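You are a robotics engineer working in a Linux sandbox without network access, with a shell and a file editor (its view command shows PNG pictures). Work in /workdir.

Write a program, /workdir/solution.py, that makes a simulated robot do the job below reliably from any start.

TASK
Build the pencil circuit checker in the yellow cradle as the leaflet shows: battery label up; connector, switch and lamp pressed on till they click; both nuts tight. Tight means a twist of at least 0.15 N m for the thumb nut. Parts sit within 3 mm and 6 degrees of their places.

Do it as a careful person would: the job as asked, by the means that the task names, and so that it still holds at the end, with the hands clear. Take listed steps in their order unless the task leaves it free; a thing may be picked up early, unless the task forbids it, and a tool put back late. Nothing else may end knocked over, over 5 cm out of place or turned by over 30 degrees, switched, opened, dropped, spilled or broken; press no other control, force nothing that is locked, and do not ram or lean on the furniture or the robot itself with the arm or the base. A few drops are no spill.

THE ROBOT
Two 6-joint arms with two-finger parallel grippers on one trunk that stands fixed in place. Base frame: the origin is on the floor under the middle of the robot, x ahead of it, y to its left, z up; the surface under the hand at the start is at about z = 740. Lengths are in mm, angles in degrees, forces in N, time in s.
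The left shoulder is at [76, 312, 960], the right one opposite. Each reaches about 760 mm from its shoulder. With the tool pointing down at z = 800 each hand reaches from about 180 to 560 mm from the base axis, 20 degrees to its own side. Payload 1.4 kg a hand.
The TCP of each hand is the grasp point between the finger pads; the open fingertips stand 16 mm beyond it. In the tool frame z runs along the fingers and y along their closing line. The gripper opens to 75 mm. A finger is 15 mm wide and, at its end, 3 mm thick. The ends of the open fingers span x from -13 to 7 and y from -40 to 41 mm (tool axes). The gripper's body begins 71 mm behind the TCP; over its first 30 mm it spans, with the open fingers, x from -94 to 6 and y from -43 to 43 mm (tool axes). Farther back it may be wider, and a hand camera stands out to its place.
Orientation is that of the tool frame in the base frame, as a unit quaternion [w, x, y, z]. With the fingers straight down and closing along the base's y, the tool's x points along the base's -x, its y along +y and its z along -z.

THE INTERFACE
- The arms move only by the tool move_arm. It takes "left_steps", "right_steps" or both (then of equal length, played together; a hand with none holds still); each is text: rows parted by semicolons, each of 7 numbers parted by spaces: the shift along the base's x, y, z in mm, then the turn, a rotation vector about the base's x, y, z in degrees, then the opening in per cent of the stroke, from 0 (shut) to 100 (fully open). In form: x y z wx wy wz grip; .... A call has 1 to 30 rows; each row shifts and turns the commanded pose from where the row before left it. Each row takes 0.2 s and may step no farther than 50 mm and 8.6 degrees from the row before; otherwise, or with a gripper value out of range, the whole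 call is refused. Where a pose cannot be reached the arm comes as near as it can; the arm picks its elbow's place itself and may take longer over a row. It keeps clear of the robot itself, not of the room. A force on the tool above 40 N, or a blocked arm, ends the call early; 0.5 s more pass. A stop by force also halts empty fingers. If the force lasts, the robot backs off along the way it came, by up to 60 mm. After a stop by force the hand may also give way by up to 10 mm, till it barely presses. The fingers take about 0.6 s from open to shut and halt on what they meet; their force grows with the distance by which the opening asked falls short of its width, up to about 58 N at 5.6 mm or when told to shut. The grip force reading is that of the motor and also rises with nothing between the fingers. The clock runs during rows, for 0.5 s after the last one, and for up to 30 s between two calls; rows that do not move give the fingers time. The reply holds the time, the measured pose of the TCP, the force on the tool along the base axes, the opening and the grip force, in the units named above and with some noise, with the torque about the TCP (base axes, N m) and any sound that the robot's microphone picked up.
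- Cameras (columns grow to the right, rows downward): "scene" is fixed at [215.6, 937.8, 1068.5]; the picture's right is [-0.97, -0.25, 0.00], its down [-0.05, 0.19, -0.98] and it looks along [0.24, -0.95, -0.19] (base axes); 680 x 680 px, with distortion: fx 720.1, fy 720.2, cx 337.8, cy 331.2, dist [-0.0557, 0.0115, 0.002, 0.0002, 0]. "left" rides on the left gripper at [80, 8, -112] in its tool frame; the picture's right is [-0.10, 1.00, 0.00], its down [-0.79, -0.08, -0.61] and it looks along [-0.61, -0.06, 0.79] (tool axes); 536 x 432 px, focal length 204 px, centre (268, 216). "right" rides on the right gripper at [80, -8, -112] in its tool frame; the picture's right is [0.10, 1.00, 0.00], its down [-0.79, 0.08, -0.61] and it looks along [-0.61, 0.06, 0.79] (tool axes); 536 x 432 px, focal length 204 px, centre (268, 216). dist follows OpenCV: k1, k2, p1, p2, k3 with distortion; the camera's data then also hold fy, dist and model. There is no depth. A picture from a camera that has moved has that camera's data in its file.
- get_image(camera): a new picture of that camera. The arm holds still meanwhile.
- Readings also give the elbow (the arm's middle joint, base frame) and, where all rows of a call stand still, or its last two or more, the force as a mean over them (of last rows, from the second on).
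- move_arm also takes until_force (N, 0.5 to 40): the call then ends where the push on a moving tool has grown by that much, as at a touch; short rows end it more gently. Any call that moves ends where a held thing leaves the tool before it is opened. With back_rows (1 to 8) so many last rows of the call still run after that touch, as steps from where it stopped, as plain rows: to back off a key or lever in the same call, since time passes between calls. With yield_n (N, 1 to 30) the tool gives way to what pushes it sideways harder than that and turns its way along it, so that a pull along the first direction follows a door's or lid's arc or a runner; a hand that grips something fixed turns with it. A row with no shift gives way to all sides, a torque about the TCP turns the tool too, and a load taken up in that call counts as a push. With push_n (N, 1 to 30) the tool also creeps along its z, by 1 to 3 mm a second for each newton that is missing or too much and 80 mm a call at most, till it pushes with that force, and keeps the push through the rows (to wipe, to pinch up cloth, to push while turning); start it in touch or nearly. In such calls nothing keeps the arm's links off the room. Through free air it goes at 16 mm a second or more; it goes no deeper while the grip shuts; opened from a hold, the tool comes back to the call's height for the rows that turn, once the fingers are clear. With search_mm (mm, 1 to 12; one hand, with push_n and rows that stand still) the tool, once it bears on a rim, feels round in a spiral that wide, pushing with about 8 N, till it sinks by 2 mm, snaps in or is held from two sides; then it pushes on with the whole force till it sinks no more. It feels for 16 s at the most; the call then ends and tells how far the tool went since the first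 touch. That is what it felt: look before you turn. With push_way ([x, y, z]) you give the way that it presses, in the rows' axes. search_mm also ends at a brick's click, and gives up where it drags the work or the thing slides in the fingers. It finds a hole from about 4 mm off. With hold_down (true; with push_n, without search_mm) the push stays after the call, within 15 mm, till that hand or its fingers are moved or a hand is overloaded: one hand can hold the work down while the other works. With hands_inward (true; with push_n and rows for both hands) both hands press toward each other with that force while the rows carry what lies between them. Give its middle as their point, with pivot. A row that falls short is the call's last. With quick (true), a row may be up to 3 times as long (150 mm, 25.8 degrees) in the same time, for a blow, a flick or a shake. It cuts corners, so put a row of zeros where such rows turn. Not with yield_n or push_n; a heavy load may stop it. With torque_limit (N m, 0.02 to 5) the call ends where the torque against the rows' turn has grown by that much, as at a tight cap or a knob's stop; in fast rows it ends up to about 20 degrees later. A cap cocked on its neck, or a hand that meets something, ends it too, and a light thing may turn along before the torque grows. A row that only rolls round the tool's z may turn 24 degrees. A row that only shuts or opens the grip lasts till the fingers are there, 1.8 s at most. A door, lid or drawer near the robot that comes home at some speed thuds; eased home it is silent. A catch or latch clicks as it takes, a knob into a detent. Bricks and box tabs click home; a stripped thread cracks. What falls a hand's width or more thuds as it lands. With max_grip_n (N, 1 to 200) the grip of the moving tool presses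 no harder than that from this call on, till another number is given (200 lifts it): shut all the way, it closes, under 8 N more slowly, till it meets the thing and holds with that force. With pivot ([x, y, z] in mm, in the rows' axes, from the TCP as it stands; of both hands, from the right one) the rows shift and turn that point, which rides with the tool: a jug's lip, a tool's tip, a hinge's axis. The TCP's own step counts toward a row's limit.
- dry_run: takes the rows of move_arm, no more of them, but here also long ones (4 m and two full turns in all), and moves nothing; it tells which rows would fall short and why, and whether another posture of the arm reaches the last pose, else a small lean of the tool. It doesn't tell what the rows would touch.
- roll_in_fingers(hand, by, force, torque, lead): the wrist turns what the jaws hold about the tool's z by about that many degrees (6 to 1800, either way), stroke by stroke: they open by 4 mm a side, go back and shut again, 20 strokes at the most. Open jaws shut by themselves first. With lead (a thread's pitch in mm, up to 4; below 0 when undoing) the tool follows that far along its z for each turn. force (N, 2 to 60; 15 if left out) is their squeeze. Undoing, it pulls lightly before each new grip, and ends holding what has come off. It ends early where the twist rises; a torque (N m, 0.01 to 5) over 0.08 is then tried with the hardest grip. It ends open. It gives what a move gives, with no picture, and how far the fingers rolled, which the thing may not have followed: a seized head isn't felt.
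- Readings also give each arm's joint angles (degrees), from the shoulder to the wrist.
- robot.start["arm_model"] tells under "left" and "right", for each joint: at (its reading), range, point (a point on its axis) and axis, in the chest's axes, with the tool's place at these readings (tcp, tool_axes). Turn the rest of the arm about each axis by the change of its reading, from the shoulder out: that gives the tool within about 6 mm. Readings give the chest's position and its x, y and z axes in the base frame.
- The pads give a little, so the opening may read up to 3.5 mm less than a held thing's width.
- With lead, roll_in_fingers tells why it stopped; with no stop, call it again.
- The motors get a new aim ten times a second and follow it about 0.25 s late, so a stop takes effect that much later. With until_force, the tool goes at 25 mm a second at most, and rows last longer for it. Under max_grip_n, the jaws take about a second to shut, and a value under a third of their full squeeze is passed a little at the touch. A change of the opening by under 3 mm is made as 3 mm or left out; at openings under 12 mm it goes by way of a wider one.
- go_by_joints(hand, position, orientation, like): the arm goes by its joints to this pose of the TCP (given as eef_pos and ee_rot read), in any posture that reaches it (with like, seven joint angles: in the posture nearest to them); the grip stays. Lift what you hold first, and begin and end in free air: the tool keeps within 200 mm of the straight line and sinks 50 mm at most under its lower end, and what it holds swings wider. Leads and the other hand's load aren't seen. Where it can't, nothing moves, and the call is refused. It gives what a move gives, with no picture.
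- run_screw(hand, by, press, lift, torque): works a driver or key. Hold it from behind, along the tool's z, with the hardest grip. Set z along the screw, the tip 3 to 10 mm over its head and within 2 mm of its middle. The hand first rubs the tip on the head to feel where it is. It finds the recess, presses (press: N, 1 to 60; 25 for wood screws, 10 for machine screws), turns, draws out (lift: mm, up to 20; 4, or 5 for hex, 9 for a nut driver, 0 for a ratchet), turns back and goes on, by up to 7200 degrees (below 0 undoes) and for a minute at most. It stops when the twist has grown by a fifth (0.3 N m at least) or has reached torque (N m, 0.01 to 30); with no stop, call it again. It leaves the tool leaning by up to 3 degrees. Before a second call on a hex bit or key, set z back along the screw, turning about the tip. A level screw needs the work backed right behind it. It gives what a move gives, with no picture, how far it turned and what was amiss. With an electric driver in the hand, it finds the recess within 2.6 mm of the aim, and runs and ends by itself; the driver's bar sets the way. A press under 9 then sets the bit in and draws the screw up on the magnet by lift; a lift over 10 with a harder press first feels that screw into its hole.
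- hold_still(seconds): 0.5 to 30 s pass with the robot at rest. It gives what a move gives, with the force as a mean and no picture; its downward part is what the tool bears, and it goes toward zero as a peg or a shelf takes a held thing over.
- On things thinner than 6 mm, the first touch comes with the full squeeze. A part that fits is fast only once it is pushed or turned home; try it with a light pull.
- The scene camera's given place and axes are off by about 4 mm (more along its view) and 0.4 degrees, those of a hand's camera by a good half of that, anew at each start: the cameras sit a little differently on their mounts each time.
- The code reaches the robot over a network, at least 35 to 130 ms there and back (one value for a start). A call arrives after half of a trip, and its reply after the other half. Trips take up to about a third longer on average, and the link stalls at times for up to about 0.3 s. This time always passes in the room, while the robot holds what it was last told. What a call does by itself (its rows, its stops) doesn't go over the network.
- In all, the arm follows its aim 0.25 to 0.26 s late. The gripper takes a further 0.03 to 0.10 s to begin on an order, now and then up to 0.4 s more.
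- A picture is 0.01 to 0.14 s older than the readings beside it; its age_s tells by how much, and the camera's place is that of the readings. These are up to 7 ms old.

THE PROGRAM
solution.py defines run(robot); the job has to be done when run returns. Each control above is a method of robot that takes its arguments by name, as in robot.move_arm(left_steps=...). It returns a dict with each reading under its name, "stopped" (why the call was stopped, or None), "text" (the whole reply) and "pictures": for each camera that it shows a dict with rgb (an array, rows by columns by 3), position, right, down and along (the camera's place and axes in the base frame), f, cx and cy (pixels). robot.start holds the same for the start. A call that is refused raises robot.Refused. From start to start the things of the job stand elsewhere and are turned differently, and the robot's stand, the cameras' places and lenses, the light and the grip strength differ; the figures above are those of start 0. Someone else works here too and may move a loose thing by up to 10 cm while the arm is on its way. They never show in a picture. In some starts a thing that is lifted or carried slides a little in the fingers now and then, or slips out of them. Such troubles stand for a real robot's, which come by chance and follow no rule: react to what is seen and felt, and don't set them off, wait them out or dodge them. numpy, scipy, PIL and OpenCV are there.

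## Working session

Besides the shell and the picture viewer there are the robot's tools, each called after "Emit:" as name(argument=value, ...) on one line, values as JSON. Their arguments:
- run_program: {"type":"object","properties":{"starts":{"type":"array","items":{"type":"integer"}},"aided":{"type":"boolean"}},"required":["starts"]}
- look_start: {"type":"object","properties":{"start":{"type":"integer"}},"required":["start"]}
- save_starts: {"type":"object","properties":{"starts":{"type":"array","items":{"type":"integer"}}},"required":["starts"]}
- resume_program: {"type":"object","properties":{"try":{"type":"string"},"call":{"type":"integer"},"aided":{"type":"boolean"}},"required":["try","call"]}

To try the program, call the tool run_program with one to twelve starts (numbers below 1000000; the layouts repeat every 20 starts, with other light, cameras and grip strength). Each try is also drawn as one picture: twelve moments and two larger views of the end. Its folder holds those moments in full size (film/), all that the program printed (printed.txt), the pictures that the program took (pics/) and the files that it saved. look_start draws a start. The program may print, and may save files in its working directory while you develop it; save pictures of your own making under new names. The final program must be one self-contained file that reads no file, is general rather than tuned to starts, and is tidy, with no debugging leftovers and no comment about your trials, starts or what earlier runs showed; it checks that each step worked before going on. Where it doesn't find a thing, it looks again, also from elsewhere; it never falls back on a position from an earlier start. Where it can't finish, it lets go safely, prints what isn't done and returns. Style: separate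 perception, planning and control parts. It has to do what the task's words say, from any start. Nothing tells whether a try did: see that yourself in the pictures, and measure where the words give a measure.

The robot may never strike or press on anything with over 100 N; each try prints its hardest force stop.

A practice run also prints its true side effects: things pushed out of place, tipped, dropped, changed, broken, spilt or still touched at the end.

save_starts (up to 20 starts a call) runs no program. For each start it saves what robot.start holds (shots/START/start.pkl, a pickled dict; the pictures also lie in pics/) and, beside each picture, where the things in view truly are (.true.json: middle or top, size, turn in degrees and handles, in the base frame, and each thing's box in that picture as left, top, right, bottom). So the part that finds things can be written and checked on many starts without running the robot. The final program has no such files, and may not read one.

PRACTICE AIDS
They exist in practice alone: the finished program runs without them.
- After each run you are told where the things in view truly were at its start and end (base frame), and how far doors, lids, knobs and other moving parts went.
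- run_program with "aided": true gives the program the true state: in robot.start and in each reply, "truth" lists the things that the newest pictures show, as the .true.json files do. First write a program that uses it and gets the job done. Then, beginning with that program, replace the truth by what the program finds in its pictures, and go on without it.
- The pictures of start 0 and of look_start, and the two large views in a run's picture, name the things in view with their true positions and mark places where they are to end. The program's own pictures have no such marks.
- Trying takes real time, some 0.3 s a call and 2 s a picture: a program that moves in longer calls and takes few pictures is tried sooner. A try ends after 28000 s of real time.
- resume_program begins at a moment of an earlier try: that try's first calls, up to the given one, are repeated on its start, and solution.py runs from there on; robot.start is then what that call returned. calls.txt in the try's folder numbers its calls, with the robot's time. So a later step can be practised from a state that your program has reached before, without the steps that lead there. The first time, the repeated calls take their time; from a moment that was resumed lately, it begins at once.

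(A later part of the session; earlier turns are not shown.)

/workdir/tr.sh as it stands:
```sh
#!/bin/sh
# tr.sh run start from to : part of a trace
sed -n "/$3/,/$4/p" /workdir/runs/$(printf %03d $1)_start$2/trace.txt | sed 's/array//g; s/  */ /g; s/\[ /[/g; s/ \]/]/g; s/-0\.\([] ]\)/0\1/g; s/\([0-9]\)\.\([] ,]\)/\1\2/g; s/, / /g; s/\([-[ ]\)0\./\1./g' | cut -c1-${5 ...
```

Emit:
run_program(starts=[100,102,112,103,119,104], aided=true)

```text
start 100: the program crashed; ended at 522 s after 289 calls; force stops 0; side effects: none; picture: runs/017_start100/film.png
truly, at the start (base frame, mm): kit battery middle [574.0, 310.0, 761.0], turned -90.0 degrees; probe pencil middle [523.0, 230.0, 769.0], turned 0.0 degrees; probe pencil middle [523.0, 180.0, 769.0], turned 0.0 degrees; clamp bar middle [608.0, 148.0, 756.0], turned -160.0 degrees; clamp bar middle [571.0, -27.0, 756.0], turned 120.0 degrees; battery connector middle [475.0, 310.0, 759.0], turned -90.0 degrees; thumb nut middle [379.0, -13.0, 759.0], turned -135.0 degrees; thumb nut middle [390.0, -134.0, 759.0], turned 63.0 degrees; plug-in switch middle [441.0, -254.0, 765.0], turned 122.0 degrees; plug-in lamp middle [572.0, -270.0, 767.0], turned -27.0 degrees; checker cradle middle [503.0, 55.0, 773.0], turned -90.0 degrees; green work board middle [525.0, 55.0, 755.0], turned -90.0 degrees
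truly, at the end (base frame, mm): kit battery middle [522.0, 55.0, 766.0], turned -90.0 degrees; probe pencil middle [523.0, 230.0, 769.0], turned 4.0 degrees; probe pencil middle [523.0, 180.0, 769.0], turned 4.0 degrees; clamp bar middle [608.0, 148.0, 756.0], turned -160.0 degrees; clamp bar middle [571.0, -27.0, 756.0], turned 120.0 degrees; battery connector middle [552.0, 54.0, 766.0], turned -90.0 degrees; thumb nut middle [379.0, -13.0, 759.0], turned -135.0 degrees; thumb nut middle [390.0, -134.0, 759.0], turned 63.0 degrees; plug-in switch middle [441.0, -254.0, 765.0], turned 122.0 degrees; plug-in lamp middle [572.0, -270.0, 767.0], turned -27.0 degrees; checker cradle middle [503.0, 54.0, 773.0], turned -90.0 degrees; green work board middle [525.0, 55.0, 755.0], turned -90.0 degrees; grey school sock middle [412.0, 614.0, 748.0], its own corners (two of the hem, then the upper outer ends) [[447.0, 755.0, 749.0], [346.0, 620.0, 749.0], [422.0, 462.0, 750.0], [471.0, 490.0, 751.0]], the middle of its top edge [417.0, 642.0, 745.0], 100% lying open; grey school sock middle [496.0, 614.0, 748.0], its own corners (two of the hem, then the upper outer ends) [[531.0, 755.0, 749.0], [430.0, 620.0, 749.0], [506.0, 462.0, 750.0], [555.0, 490.0, 751.0]], the middle of its top edge [501.0, 642.0, 745.0], 100% lying open; circuit checker leaflet middle [837.0, 40.0, 873.0], turned -85.0 degrees; sock tray middle [450.0, 613.0, 746.0], turned -90.0 degrees
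connector: it has not stayed in its place
connector: no connector is to be found
Traceback (most recent call last):
  File "solution.py", line 2035, in run
    try: _run(_Robot(robot))
         ~~~~^^^^^^^^^^^^^^^
  File "solution.py", line 1991, in run
    job.build()
    ~~~~~~~~~^^
  File "solution.py", line 1974, in build
    self.advance(step)
    ~~~~~~~~~~~~^^^^^^
  File "solution.py", line 1944, in advance
    return self.fetch(step)
           ~~~~~~~~~~^^^^^^
  File "solution.py", line 1932, in fetch
    self.scout.search(kind)
    ~~~~~~~~~~~~~~~~~^^^^^^
  File "solution.py", line 1607, in search
    if found(self.sweep(hand, swing), swing < 0):
             ~~~~~~~~~~^^^^^^^^^^^^^
  File "solution.py", line 1568, in sweep
    views += self.look_at((x, side * y, 0), 225, [swing], [hand])
             ~~~~~~~~~~~~^^^^^^^^^^^^^^^^^^^^^^^^^^^^^^^^^^^^^^^^
  File "solution.py", line 1523, in look_at
    hand.travel(tool, FULL_OPENING)
    ~~~~~~~~~~~^^^^^^^^^^^^^^^^^^^^
  File "solution.py", line 1457, in travel
    self._fly(target, opening)
    ~~~~~~~~~^^^^^^^^^^^^^^^^^
  File "solution.py", line 1481, in _fly
    self.send(steps, openings)
    ~~~~~~~~~^^^^^^^^^^^^^^^^^
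  File "solution.py", line 1413, in send
    self._read(self.robot.move_arm(**{self.side + "_steps": "; ".join(rows[first:first + 30])}, **options))
               ~~~~~~~~~~~~~~~~~~~^^^^^^^^^^^^^^^^^^^^^^^^^^^^^^^^^^^^^^^^^^^^^^^^^^^^^^^^^^^^^^^^^^^^^^^^
  File "solution.py", line 2017, in call
    if rep['t']>globals().get('TMAX',2100): raise RuntimeError('dev time guard')
                                            ^^^^^^^^^^^^^^^^^^^^^^^^^^^^^^^^^^^^
RuntimeError: dev time guard

start 102: the program ran to its end; ended at 252 s after 157 calls; force stops 0; side effects: none; picture: runs/017_start102/film.png
truly, at the start (base frame, mm): kit battery middle [524.0, 260.0, 761.0], turned -90.0 degrees; probe pencil middle [473.0, 180.0, 769.0], turned -1.0 degrees; probe pencil middle [473.0, 130.0, 769.0], turned -1.0 degrees; clamp bar middle [594.0, -45.0, 756.0], turned 148.0 degrees; clamp bar middle [598.0, 38.0, 756.0], turned 51.0 degrees; battery connector middle [425.0, 260.0, 759.0], turned -90.0 degrees; thumb nut middle [330.0, -51.0, 759.0], turned 55.0 degrees; thumb nut middle [368.0, -151.0, 759.0], turned 146.0 degrees; plug-in switch middle [619.0, -216.0, 765.0], turned -12.0 degrees; plug-in lamp middle [554.0, -263.0, 767.0], turned 25.0 degrees; checker cradle middle [453.0, 5.0, 773.0], turned -90.0 degrees; green work board middle [475.0, 5.0, 755.0], turned -90.0 degrees; grey school sock middle [362.0, 564.0, 748.0], its own corners (two of the hem, then the upper outer ends) [[397.0, 706.0, 749.0], [296.0, 570.0, 749.0], [372.0, 412.0, 750.0], [421.0, 440.0, 751.0]], the middle of its top edge [366.0, 592.0, 745.0], 100% lying open; grey school sock middle [446.0, 564.0, 748.0], its own corners (two of the hem, then the upper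 outer ends) [[481.0, 706.0, 749.0], [380.0, 570.0, 749.0], [456.0, 412.0, 750.0], [505.0, 440.0, 751.0]], the middle of its top edge [450.0, 592.0, 745.0], 100% lying open; sock tray middle [400.0, 563.0, 746.0], turned -90.0 degrees
truly, at the end (base frame, mm): kit battery middle [473.0, 5.0, 766.0], turned -89.0 degrees; probe pencil middle [473.0, 180.0, 769.0], turned 4.0 degrees; probe pencil middle [506.0, -18.0, 771.0], turned 167.0 degrees; clamp bar middle [594.0, -45.0, 756.0], turned 148.0 degrees; clamp bar middle [598.0, 38.0, 756.0], turned 51.0 degrees; battery connector middle [503.0, 6.0, 766.0], turned -89.0 degrees; thumb nut middle [330.0, -51.0, 759.0], turned 55.0 degrees; thumb nut middle [368.0, -151.0, 759.0], turned 146.0 degrees; plug-in lamp middle [554.0, -263.0, 767.0], turned 25.0 degrees; grey school sock middle [362.0, 564.0, 748.0], its own corners (two of the hem, then the upper outer ends) [[397.0, 706.0, 749.0], [296.0, 570.0, 749.0], [372.0, 412.0, 750.0], [421.0, 440.0, 751.0]], the middle of its top edge [366.0, 592.0, 745.0], 100% lying open; sock tray middle [400.0, 563.0, 746.0], turned -90.0 degrees; grey school sock middle [446.0, 564.0, 748.0], its own corners (two of the hem, then the upper outer ends) [[481.0, 706.0, 749.0], [380.0, 570.0, 749.0], [456.0, 412.0, 750.0], [505.0, 440.0, 751.0]], the middle of its top edge [450.0, 592.0, 745.0], 100% lying open
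The circuit checker is built.

start 112: the program ran to its end; ended at 274 s after 168 calls; force stops 0; side effects: none; picture: runs/017_start112/film.png
truly, at the start (base frame, mm): kit battery middle [374.0, 310.0, 761.0], turned -90.0 degrees; probe pencil middle [323.0, 230.0, 769.0], turned 0.0 degrees; probe pencil middle [323.0, 180.0, 769.0], turned 0.0 degrees; clamp bar middle [371.0, 131.0, 756.0], turned 15.0 degrees; clamp bar middle [426.0, 60.0, 756.0], turned -95.0 degrees; battery connector middle [275.0, 310.0, 759.0], turned -90.0 degrees; thumb nut middle [219.0, -81.0, 759.0], turned 22.0 degrees; thumb nut middle [344.0, -106.0, 759.0], turned -15.0 degrees; plug-in switch middle [428.0, -210.0, 765.0], turned 131.0 degrees; plug-in lamp middle [471.0, -188.0, 767.0], turned -150.0 degrees; checker cradle middle [303.0, 55.0, 773.0], turned -90.0 degrees; green work board middle [325.0, 55.0, 755.0], turned -90.0 degrees; circuit checker leaflet middle [636.0, 21.0, 873.0], turned -94.0 degrees; pink wiping cloth middle [476.0, 558.0, 766.0], its own corners [[511.0, 470.0, 753.0], [499.0, 541.0, 745.0], [441.0, 681.0, 786.0], [514.0, 499.0, 777.0]], 24% lying open
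truly, at the end (base frame, mm): kit battery middle [323.0, 55.0, 766.0], turned -89.0 degrees; probe pencil middle [323.0, 230.0, 769.0], turned 6.0 degrees; probe pencil middle [356.0, 32.0, 771.0], turned -119.0 degrees; clamp bar middle [371.0, 131.0, 756.0], turned 16.0 degrees; clamp bar middle [426.0, 60.0, 756.0], turned -95.0 degrees; battery connector middle [352.0, 55.0, 766.0], turned -89.0 degrees; thumb nut middle [219.0, -81.0, 759.0], turned 22.0 degrees; thumb nut middle [344.0, -106.0, 759.0], turned -15.0 degrees; plug-in switch middle [428.0, -210.0, 765.0], turned 131.0 degrees; plug-in lamp middle [471.0, -188.0, 767.0], turned -150.0 degrees; grey school sock middle [296.0, 614.0, 748.0], its own corners (two of the hem, then the upper outer ends) [[331.0, 755.0, 749.0], [230.0, 620.0, 749.0], [306.0, 462.0, 750.0], [355.0, 490.0, 751.0]], the middle of its top edge [301.0, 642.0, 745.0], 100% lying open; sock tray middle [250.0, 613.0, 746.0], turned -90.0 degrees; pink wiping cloth middle [476.0, 558.0, 766.0], its own corners [[511.0, 470.0, 753.0], [499.0, 541.0, 745.0], [441.0, 681.0, 786.0], [514.0, 499.0, 777.0]], 24% lying open; shirt tub middle [540.0, -555.0, 775.0], turned 0.0 degrees; orange t-shirt middle [559.0, -541.0, 779.0], its own corners (two of the hem, then the upper outer ends) [[619.0, -517.0, 745.0], [568.0, -564.0, 745.0], [451.0, -531.0, 745.0], [534.0, -502.0, 745.0]], the middle of its top edge [543.0, -519.0, 820.0], 17% lying open; washing tray middle [495.0, 613.0, 757.0], turned -90.0 degrees
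connector: the connector is not where it was
The circuit checker is built.

start 103: the program ran to its end; ended at 338 s after 198 calls; force stops 0; side effects: none; picture: runs/017_start103/film.png
truly, at the start (base frame, mm): kit battery middle [524.0, 160.0, 761.0], turned -90.0 degrees; probe pencil middle [473.0, 80.0, 769.0], turned -1.0 degrees; probe pencil middle [473.0, 30.0, 769.0], turned -1.0 degrees; clamp bar middle [523.0, -2.0, 756.0], turned -49.0 degrees; clamp bar middle [456.0, -187.0, 756.0], turned -93.0 degrees; battery connector middle [425.0, 160.0, 759.0], turned -90.0 degrees; thumb nut middle [369.0, -181.0, 759.0], turned -32.0 degrees; thumb nut middle [339.0, -275.0, 759.0], turned 166.0 degrees; plug-in switch middle [645.0, -353.0, 750.0], turned -94.0 degrees; plug-in lamp middle [479.0, -361.0, 767.0], turned 141.0 degrees; grey school sock middle [362.0, 464.0, 748.0], its own corners (two of the hem, then the upper outer ends) [[397.0, 605.0, 749.0], [296.0, 470.0, 749.0], [372.0, 312.0, 750.0], [421.0, 340.0, 751.0]], the middle of its top edge [367.0, 492.0, 745.0], 100% lying open; sock tray middle [400.0, 463.0, 746.0], turned -90.0 degrees; grey school sock middle [446.0, 464.0, 748.0], its own corners (two of the hem, then the upper outer ends) [[481.0, 605.0, 749.0], [380.0, 470.0, 749.0], [456.0, 312.0, 750.0], [505.0, 340.0, 751.0]], the middle of its top edge [451.0, 492.0, 745.0], 100% lying open; checker cradle middle [454.0, -95.0, 773.0], turned -90.0 degrees; green work board middle [475.0, -95.0, 755.0], turned -90.0 degrees; pink wiping cloth middle [626.0, 408.0, 766.0], its own corners [[661.0, 320.0, 753.0], [649.0, 391.0, 745.0], [591.0, 531.0, 786.0], [664.0, 349.0, 777.0]], 24% lying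 open
truly, at the end (base frame, mm): kit battery middle [472.0, -95.0, 766.0], turned -90.0 degrees; probe pencil middle [505.0, -118.0, 771.0], turned 168.0 degrees; probe pencil middle [473.0, 30.0, 769.0], turned 4.0 degrees; clamp bar middle [523.0, -2.0, 756.0], turned -49.0 degrees; clamp bar middle [456.0, -187.0, 756.0], turned -92.0 degrees; battery connector middle [502.0, -95.0, 766.0], turned -90.0 degrees; thumb nut middle [369.0, -181.0, 759.0], turned -32.0 degrees; thumb nut middle [339.0, -275.0, 759.0], turned 166.0 degrees; plug-in switch middle [645.0, -353.0, 750.0], turned -94.0 degrees; plug-in lamp middle [479.0, -361.0, 767.0], turned 141.0 degrees; grey school sock middle [362.0, 464.0, 748.0], its own corners (two of the hem, then the upper outer ends) [[397.0, 605.0, 749.0], [296.0, 470.0, 749.0], [372.0, 312.0, 750.0], [421.0, 340.0, 751.0]], the middle of its top edge [367.0, 492.0, 745.0], 100% lying open; sock tray middle [400.0, 463.0, 746.0], turned -90.0 degrees; grey school sock middle [446.0, 464.0, 748.0], its own corners (two of the hem, then the upper outer ends) [[481.0, 605.0, 749.0], [380.0, 470.0, 749.0], [456.0, 312.0, 750.0], [505.0, 340.0, 751.0]], the middle of its top edge [451.0, 492.0, 745.0], 100% lying open; pink wiping cloth middle [626.0, 408.0, 766.0], its own corners [[661.0, 320.0, 753.0], [649.0, 391.0, 745.0], [591.0, 531.0, 786.0], [664.0, 349.0, 777.0]], 24% lying open; washing tray middle [645.0, 463.0, 757.0], turned -90.0 degrees; checker cradle middle [453.0, -95.0, 773.0], turned -90.0 degrees
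The circuit checker is built.

start 119: the program ran to its end; ended at 248 s after 151 calls; force stops 0; side effects: none; picture: runs/017_start119/film.png
truly, at the start (base frame, mm): kit battery middle [424.0, 210.0, 761.0], turned -90.0 degrees; probe pencil middle [373.0, 130.0, 769.0], turned -4.0 degrees; probe pencil middle [373.0, 80.0, 769.0], turned -4.0 degrees; clamp bar middle [250.0, -178.0, 756.0], turned -11.0 degrees; clamp bar middle [507.0, -166.0, 756.0], turned -123.0 degrees; battery connector middle [325.0, 210.0, 759.0], turned -90.0 degrees; thumb nut middle [494.0, 51.0, 759.0], turned -80.0 degrees; thumb nut middle [327.0, -207.0, 759.0], turned 47.0 degrees; plug-in switch middle [276.0, -363.0, 765.0], turned 100.0 degrees; plug-in lamp middle [266.0, -270.0, 767.0], turned 10.0 degrees; checker cradle middle [353.0, -45.0, 773.0], turned -90.0 degrees; green work board middle [375.0, -45.0, 755.0], turned -90.0 degrees; circuit checker leaflet middle [688.0, -63.0, 873.0], turned -101.0 degrees
truly, at the end (base frame, mm): kit battery middle [372.0, -45.0, 766.0], turned -90.0 degrees; probe pencil middle [405.0, -69.0, 771.0], turned 169.0 degrees; probe pencil middle [373.0, 80.0, 769.0], turned 4.0 degrees; clamp bar middle [250.0, -178.0, 756.0], turned -11.0 degrees; clamp bar middle [507.0, -166.0, 756.0], turned -123.0 degrees; battery connector middle [402.0, -45.0, 766.0], turned -90.0 degrees; thumb nut middle [494.0, 51.0, 759.0], turned -80.0 degrees; thumb nut middle [327.0, -207.0, 759.0], turned 47.0 degrees; plug-in switch middle [276.0, -363.0, 765.0], turned 100.0 degrees; plug-in lamp middle [266.0, -270.0, 767.0], turned 10.0 degrees; grey school sock middle [262.0, 514.0, 748.0], its own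 corners (two of the hem, then the upper outer ends) [[297.0, 655.0, 749.0], [196.0, 520.0, 749.0], [272.0, 362.0, 750.0], [321.0, 390.0, 751.0]], the middle of its top edge [267.0, 542.0, 745.0], 100% lying open; sock tray middle [300.0, 513.0, 746.0], turned -90.0 degrees; grey school sock middle [346.0, 514.0, 748.0], its own corners (two of the hem, then the upper outer ends) [[381.0, 655.0, 749.0], [280.0, 520.0, 749.0], [356.0, 362.0, 750.0], [405.0, 390.0, 751.0]], the middle of its top edge [351.0, 542.0, 745.0], 100% lying open; pink wiping cloth middle [526.0, 458.0, 766.0], its own corners [[561.0, 370.0, 753.0], [549.0, 441.0, 745.0], [491.0, 581.0, 786.0], [564.0, 399.0, 777.0]], 24% lying open; washing tray middle [545.0, 513.0, 757.0], turned -90.0 degrees; checker cradle middle [353.0, -46.0, 773.0], turned -90.0 degrees
The circuit checker is built.

start 104: the program ran to its end; ended at 419 s after 225 calls; force stops 0; side effects: none; picture: runs/017_start104/film.png
truly, at the start (base frame, mm): kit battery middle [474.0, 160.0, 761.0], turned -90.0 degrees; probe pencil middle [423.0, 80.0, 769.0], turned 0.0 degrees; probe pencil middle [423.0, 30.0, 769.0], turned 0.0 degrees; clamp bar middle [556.0, -96.0, 756.0], turned -67.0 degrees; clamp bar middle [414.0, -227.0, 756.0], turned -68.0 degrees; battery connector middle [375.0, 160.0, 759.0], turned -90.0 degrees; thumb nut middle [360.0, -200.0, 759.0], turned 90.0 degrees; thumb nut middle [339.0, -259.0, 759.0], turned -23.0 degrees; plug-in switch middle [396.0, -395.0, 765.0], turned -13.0 degrees; plug-in lamp middle [301.0, -316.0, 767.0], turned 76.0 degrees; checker cradle middle [403.0, -95.0, 773.0], turned -90.0 degrees; green work board middle [425.0, -95.0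, 755.0], turned -90.0 degrees
truly, at the end (base frame, mm): kit battery middle [423.0, -95.0, 766.0], turned -90.0 degrees; probe pencil middle [455.0, -118.0, 771.0], turned 169.0 degrees; probe pencil middle [423.0, 30.0, 769.0], turned 6.0 degrees; clamp bar middle [556.0, -96.0, 756.0], turned -67.0 degrees; clamp bar middle [414.0, -227.0, 756.0], turned -68.0 degrees; battery connector middle [452.0, -95.0, 766.0], turned -90.0 degrees; thumb nut middle [360.0, -200.0, 759.0], turned 90.0 degrees; thumb nut middle [339.0, -259.0, 759.0], turned -23.0 degrees; plug-in switch middle [396.0, -395.0, 765.0], turned -13.0 degrees; plug-in lamp middle [301.0, -316.0, 767.0], turned 76.0 degrees; grey school sock middle [312.0, 464.0, 748.0], its own corners (two of the hem, then the upper outer ends) [[347.0, 605.0, 749.0], [246.0, 470.0, 749.0], [322.0, 312.0, 750.0], [371.0, 340.0, 751.0]], the middle of its top edge [317.0, 492.0, 745.0], 100% lying open; sock tray middle [350.0, 463.0, 746.0], turned -90.0 degrees; grey school sock middle [396.0, 464.0, 748.0], its own corners (two of the hem, then the upper outer ends) [[431.0, 605.0, 749.0], [330.0, 470.0, 749.0], [406.0, 312.0, 750.0], [455.0, 340.0, 751.0]], the middle of its top edge [401.0, 492.0, 745.0], 100% lying open; pink wiping cloth middle [576.0, 408.0, 766.0], its own corners [[611.0, 320.0, 753.0], [599.0, 391.0, 745.0], [541.0, 531.0, 786.0], [614.0, 349.0, 777.0]], 24% lying open; washing tray middle [595.0, 463.0, 757.0], turned -90.0 degrees; checker cradle middle [403.0, -95.0, 773.0], turned -90.0 degrees
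connector: stopped in row 19 (right hand): the held thing left the tool; the commanded pose is now the measured one
The circuit checker is built.
```

```bash
cd /workdir; for s in 100 102 112 103 119 104; do echo == $s; ./tr.sh 17 $s "STEP" "ZZZ" 170 | grep "STEP\|FITTED\|pinch\|heard\|CAUGHT\|weights\|press\|^conn" | head -24; done
```

```text
== 100
STEP battery
 FITTED battery [2.19 -.48 0 0 0 -.25]
 weights bat .41/5448
STEP connector
 weights cla 1.00/1486 pen 1.29/12524 thu .94/1275 thu .74/500 lam 1.11/90 cla .91/8772 pen 1.30/10903 swi .78/289
STEP connector
 press 2.5 [.43 -.72 1.8 -.02 -.44 .11]
 press 5.0 [3.8 -.15 1.86 -.07 -.76 .28]
 #102 t=174/389 l 3 [13.5 1.7 5.1 -.3 -3.5 1] g18 F [-1.4 .2 3.5] T [-.03 .09 .0] w 24.8 56.8 {'heard': 'snap'}
 FITTED connector [-4.35 -.01 0 0 0 1.69]
 weights con .54/446
connector: it has not stayed in its place
 weights bat .42/4877
STEP connector
 weights cla 1.02/10830 pen 1.25/15185 thu 1.18/5815 thu 1.00/2268 lam 1.18/323 cla 1.05/12473 pen 1.18/7029 swi .84/435
 weights cla 1.02/18656 pen 1.29/22109 thu 1.17/6197 thu .00/0 lam .00/0 cla 1.04/29253 pen 1.26/20079 swi .00/0
 weights cla 1.01/25537 pen .97/7143 thu 1.11/8223 thu 1.14/5972 lam 1.00/6134 cla .80/5491 pen .85/5830 swi 1.06/1129
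 weights cla 1.01/10663 pen 1.25/15641 thu 1.18/4868 thu 1.01/2342 lam 1.15/311 cla 1.06/12402 pen 1.18/6605 swi 1.08/433
 weights cla .00/0 pen .00/0 thu .00/0 thu .00/0 lam .00/0 cla .00/0 pen .00/0 swi .00/0
STEP connector
 weights cla .84/4409 pen 1.27/3640 thu 1.19/6471 thu 1.11/4687 lam 1.18/264 cla .94/1881 pen 1.20/3086 swi 1.10/1273
 weights cla 1.04/17913 pen 1.29/21836 thu 1.16/5880 thu .00/0 lam .00/0 cla 1.06/29714 pen 1.26/20294 swi .00/0
 weights cla 1.00/25502 pen .97/7156 thu 1.10/8018 thu 1.15/5963 lam 1.03/5942 cla .81/5390 pen .86/5918 swi 1.06/1133
 weights cla .93/5415 pen 1.19/2245 thu 1.17/7255 thu 1.12/6977 lam 1.07/137 cla .73/404 pen 1.08/2294 swi 1.27/671
== 102
STEP battery
 FITTED battery [.79 -.08 0 0 0 .14]
 weights bat .56/5641
STEP connector
 weights cla .85/1642 cla .93/6105 lam .00/0 thu .63/1084 pen 1.26/12923 swi 1.06/217 pen 1.24/11340 thu .82/1856
STEP connector
 press 2.5 [-.51 .4 1.84 .1 .18 .15]
 press 5.0 [1.17 .69 .78 -.22 -.04 .27]
 FITTED connector [-1.16 -.62 0 0 0 -1.28]
 weights con .59/958
STEP connector
 pinch left [-25.66 32.85] [-27.98 34.68] [0 -.17 -.98] [0 .98 -.17]
 #127 t=201/428 l 4 [0 0 0 0 0 0] g0 {'max_grip_n': 45.0} F [-2.07 1.28 2.88] T [.02 -.05 -.08] w 57.4 43.0 {'heard': 'snap'}
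STEP right pencil
 press 2.5 [-.27 .25 -.16 .18 .16 .05]
 FITTED right pencil [.61 -.23 0 0 0 .07]
 weights pen 1.05/4848
 weights bat .60/5084 con .53/652 pen 1.12/2398
== 112
STEP battery
 CAUGHT at 4.5
 FITTED battery [-.44 .17 0 0 0 .04]
 weights bat .63/6045
STEP connector
 weights cla 1.04/14495 cla .87/2988 pen 1.29/13448 thu .00/0 thu .68/1332 pen 1.25/12011 lam .00/0 swi .00/0
STEP connector
connector: the connector is not where it was
 weights bat .46/5519
STEP connector
 weights cla 1.04/12417 cla .92/5607 pen 1.28/10649 thu .00/0 thu .68/995 pen 1.26/9029 lam .00/0 swi .00/0
 weights cla 1.11/30715 cla .94/5288 pen 1.28/21911 thu .65/921 thu .00/0 pen 1.26/23569 lam .00/0 swi .00/0
STEP connector
 press 2.5 [-1.96 -.25 .59 .24 .51 -.03]
 press 5.0 [-1.58 .67 .65 .25 .51 .34]
 FITTED connector [1.01 -.84 0 0 0 -2.37]
 weights con .56/1181
STEP connector
 pinch left [-26.32 33.83] [-28.31 35.17] [0 0 -1] [0 1 0]
 #140 t=227/479 l 4 [0 0 0 0 0 0] g0 {'max_grip_n': 45.0} F [-.4 .48 3.52] T [-.01 -.05 -.01] w 57.2 40.8 {'heard': 'snap'}
STEP right pencil
 press 2.5 [.2 .1 -.97 .16 -.29 -.19]
 FITTED right pencil [-.43 -.04 0 0 0 .27]
 weights pen 1.07/4754
== 103
STEP battery
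 FITTED battery [-.56 -.35 0 0 0 -.09]
 weights bat .62/3836
STEP connector
 weights pen 1.04/9277 pen 1.04/11938 cla .89/4353 thu .63/790 cla 1.00/1845 thu .71/654 lam .00/0 swi .66/145
STEP connector
 weights pen 1.10/2907 pen 1.12/1883 cla .83/106 thu .92/1486 cla .81/308 thu .81/1519 lam .00/0 swi .00/0
STEP connector
 weights pen 1.15/12158 pen 1.11/6814 cla .95/6784 thu 1.02/6182 cla 1.01/5658 thu .77/1766 lam .72/55 swi 1.10/174
STEP connector
 press 2.5 [-.46 -.37 .96 -.14 -.1 -.14]
 press 5.0 [-.37 -.46 1.11 -.22 .07 -.14]
 FITTED connector [.61 .32 0 0 0 -.05]
 weights con .62/1223
STEP connector
 pinch right [-26.73 33.01] [-28.49 34.78] [0 0 -1] [0 -1 0]
 #157 t=280/512 r 4 [0 0 0 0 0 0] g0 {'max_grip_n': 45.0} F [.92 .75 3.37] T [.04 -.06 .06] w 57.6 42.7 {'heard': 'snap'}
STEP right pencil
 CAUGHT at .0
 press 2.5 [.01 .2 .21 -.23 .01 -.08]
 FITTED right pencil [.11 -.12 0 0 0 .06]
 weights pen 1.08/2999
 weights bat .70/5059 con .39/627 pen 1.13/3101
== 119
STEP battery
 FITTED battery [-.3 -.15 0 0 0 .33]
 weights bat .58/5034
STEP connector
 weights thu .56/472 cla .82/1407 thu .92/1774 pen 1.21/9515 pen 1.22/11659 lam 1.13/531 cla .96/1945 swi .44/132
STEP connector
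 press 2.5 [.22 -.03 1.2 .05 .03 .04]
 press 5.0 [.28 .59 .95 -.1 -.03 .14]
 FITTED connector [-.49 -.46 0 0 0 1.66]
 weights con .72/1012
STEP connector
 pinch right [-26.71 32.62] [-28.48 34.58] [0 0 -1] [0 -1 0]
 #114 t=190/408 r 4 [0 0 0 0 0 0] g0 {'max_grip_n': 45.0} F [-.62 -.39 3.09] T [.0 -.09 .03] w 57.5 42.1 {'heard': 'snap'}
STEP right pencil
 press 2.5 [.49 -.04 -.03 .12 .01 0]
 FITTED right pencil [-.16 -.22 0 0 0 .09]
 weights pen 1.13/4054
 weights bat .60/5251 con .29/705 pen 1.15/2231
== 104
STEP battery
 FITTED battery [1 -.28 0 0 0 -.06]
 weights bat .65/4678
STEP connector
 weights pen 1.15/10183 pen 1.16/11695 lam 1.18/649 thu .55/533 thu .53/439 cla .83/3478 cla .84/900 swi .00/0
STEP connector
 weights pen 1.11/349 pen 1.15/1154 lam 1.17/1046 thu .61/869 thu .68/500 cla .55/334 cla .00/0 swi .85/165
STEP connector
 weights pen 1.16/4621 pen 1.16/3503 lam 1.19/1393 thu .65/1126 thu .90/3860 cla .00/0 cla .93/3367 swi .91/347
STEP connector
connector: stopped in row 19 (right hand): the held thing left the tool; the commanded pose is now the measured one
 weights bat .64/5370
STEP connector
 weights pen .92/13608 pen .95/13360 lam .00/0 thu .00/0 thu .99/6206 cla .86/6709 cla 1.05/21988 swi .00/0
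 weights pen .91/925 pen .95/1313 lam .00/0 thu .00/0 thu 1.06/5682 cla .26/269 cla 1.06/4798 swi .00/0
STEP connector
 press 2.5 [.92 -.01 1.67 -.02 -.05 -.08]
 press 5.0 [1.23 -.25 .99 -.07 -.16 -.1]
 FITTED connector [-1.86 -.34 0 0 0 .07]
 weights con .59/896
STEP connector
 pinch right [-24.76 31.98] [-27.51 34.25] [0 0 -1] [0 -1 0]
 #193 t=371/622 r 4 [0 0 0 0 0 0] g0 {'max_grip_n': 45.0} F [-.16 .27 3.93] T [.03 -.01 -.03] w 57.6 42.0 {'heard': 'snap'}
STEP right pencil
```

```bash
cd /workdir && ./tr.sh 17 112 "STEP connector" "press" 200 | grep "found\|recheck\|plan\|at grip\|conn\|NOT" | head -30; echo; ./tr.sh 17 104 "STEP connector" "press" 200 | grep "found\|plan\|conn\|NOT\|gripped\|left the" | head -30; for s in 100 102 112 103 119 104; do ./tr.sh 17 $s "bearings" "STEP" 120 | grep "found conn\|found batt"; done
```

```text
STEP connector
 found connector 1.35 [-50.06 255.1 7] [0 0 1] 0
STEP connector
 plan connector True 15.7 ('left' 'open 39/26' ([0  0  14.2]) 'pick z,x' ([0 0 -1]) ([-1 -0 0]) 'put' ([28.26 .19 13.7]) ([0 0 1]) ([0 0 -1]) ([-1 -0 0]))
 recheck [-.67 -.24 -.62] .20 -1.04 1235
connector: the connector is not where it was
STEP connector
 found connector 1.26 [37.36 230.4 6.65] [.1 -.02 .99] -27
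 found connector 1.34 [36.93 230.51 7] [0 0 1] -27
 found connector .62 [283.64 -34.98 -7.77] [-.99 .11 -.01] 145
STEP connector
 plan connector True 12.3 ('left' 'open 39/26' ([0  0  14.2]) 'pick z,x' ([0 -0 -1]) ([-.89 .46 0]) 'put' ([28.26 .19 13.7]) ([0 0 1]) ([0 0 -1]) ([-1 -0 0]))
 recheck [-.03 -.01 .37] .53 .87 1240
 recheck [.04 -.07 1.35] .52 .89 1455
 recheck [.11 -.06 -.78] .51 1.02 1733
 at grip [-.76 -.06 -.66 -.07 .17 -.37]
STEP connector
 plan pencil True 11.4 ('left' 'open 21/8' ([0  0  12.7]) 'pick z,x' ([0 -0 -1]) ([-1 0 0]) 'put' ([29.9 -23  19]) ([0 0 1]) ([0 -0 -1]) ([-1 0 0]))
 recheck [.21 -.07 .02] .70 1.26 5846
 recheck [.07 -.02 -.02] .68 1.24 7335
 recheck [.03 .03 .03] .69 1.19 8505
 at grip [-.52 -.2 .93 -.07 -.11 -.32]

STEP connector
 found connector 1.46 [-49.93 255.09 7] [0 0 1] 0
STEP connector
 plan connector True inf None
 plan connector False 51.8 ('left' 'open 23/10' ([-.7 0  12.7]) 'pick z,x' ([0 -0 -1]) ([-0 1 0]) 'put' ([-130 150 7]) ([0 0 1]) ([-0 -0 -1]) ([.71 .71 0]))
 gripped [-.25 -.93 -.77 -.03 -.23 -.79] .50 moved [-.73 -.04 .9]
 found connector 1.30 [-130.02 150.31 7] [0 0 1] -47
STEP connector
 found connector 1.42 [-130.05 150.15 7] [0 0 1] -46
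STEP connector
 plan connector True 27.8 ('right' 'open 39/26' ([-.35 0  14.08]) 'pick z,x' ([.09 -.09 -.99]) ([-.68 .72 -.13]) 'put' ([29.73 -.25 13.7]) ([0 0 1]) ([.13 0  -.99]) ([-.99 0  -.13]))
 gripped [.22 .17 .21 .33 0 .77] .31 moved [.8 .44 -1.28]
 #110 t=227/442 r 24 [159 -140.1 33.7 6.4 5.5 46.5] g18 F [.0 -.8 -.6] T [-.02 .04 -.01] w 18.0 .1 {'stopped': 'stopped in row 19 (right hand): the held thing left the tool; the commanded pose is now 
connector: stopped in row 19 (right hand): the held thing left the tool; the commanded pose is now the measured one
STEP connector
 found connector 1.46 [7.47 81.92 4.2] [-1 0 0] 160
 plan connector True inf None
 plan connector False 99.7 ('right' 'open 39/26' ([-13.6  0  7.85]) 'pick z,x' ([.47 -.17 -.87]) ([-.82 .29 -.5]) 'put' ([-110  70  8.07]) ([-.38 0  .92]) ([.3  -.53 -.79]) ([.4  -.69 .61]))
 gripped [-.56 .13 -.91 .14 .15 .07] .43 moved [.46 -.22 .04]
 found connector 1.51 [-111.64 73.63 7] [0 0 1] -58
STEP connector
 plan connector True 32.1 ('right' 'open 39/26' ([-.35 0  14.08]) 'pick z,x' ([.07 -.11 -.99]) ([-.53 .84 -.13]) 'put' ([29.73 -.25 13.7]) ([0 0 1]) ([.13 0  -.99]) ([-.99 0  -.13]))
 gripped [.28 .3 -.59 0 .09 -.24] .37 moved [.1 .13 -.71]
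STEP connector
 plan pencil True 27.8 ('right' 'open 21/8' ([-24.86 0  11.73]) 'pick z,x' ([.38 0  -.92]) ([-.92 0  -.38]) 'put' ([29.95 -22.94 19]) ([0 0 1]) ([.38 0  -.92]) ([-.92 0  -.38]))
 gripped [.15 .32 -.8 -.21 .08 -.15] .44 moved [.14 1.07 .18]
 found battery 1.51 [48.04 255.13 8.7] [0 0 1] -0
 found connector 1.30 [-50.05 255.17 7] [0 0 1] -1
 found battery 1.10 [-223.39 -107.82 .9] [0 -1 0] 90
 found battery 1.50 [48.11 255.07 8.7] [0 0 1] 0
 found connector 1.36 [-49.91 255.21 7] [0 0 1] -0
 found battery 1.56 [48 255.07 8.7] [0 0 1] -0
 found connector 1.32 [-49.83 255.23 7] [0 0 1] -1
 found battery 1.26 [-149.26 -288.18 12.9] [0 1 0] -90
 found connector 1.09 [-147.68 -9.76 5.6] [1 0 0] -0
 found battery 1.60 [48.18 255.07 8.7] [0 0 1] 0
 found connector 1.38 [-50.01 255.08 7] [0 0 1] -1
 found battery 1.06 [-223.26 22.84 .9] [0 1 0] -90
 found battery 1.55 [48.06 255.03 8.7] [0 0 1] -0
 found connector 1.34 [-50.01 255.16 7] [0 0 1] -1
 found battery 1.52 [48.09 255.03 8.7] [0 0 1] 0
 found connector 1.31 [-49.93 255.14 7] [0 0 1] -0
```

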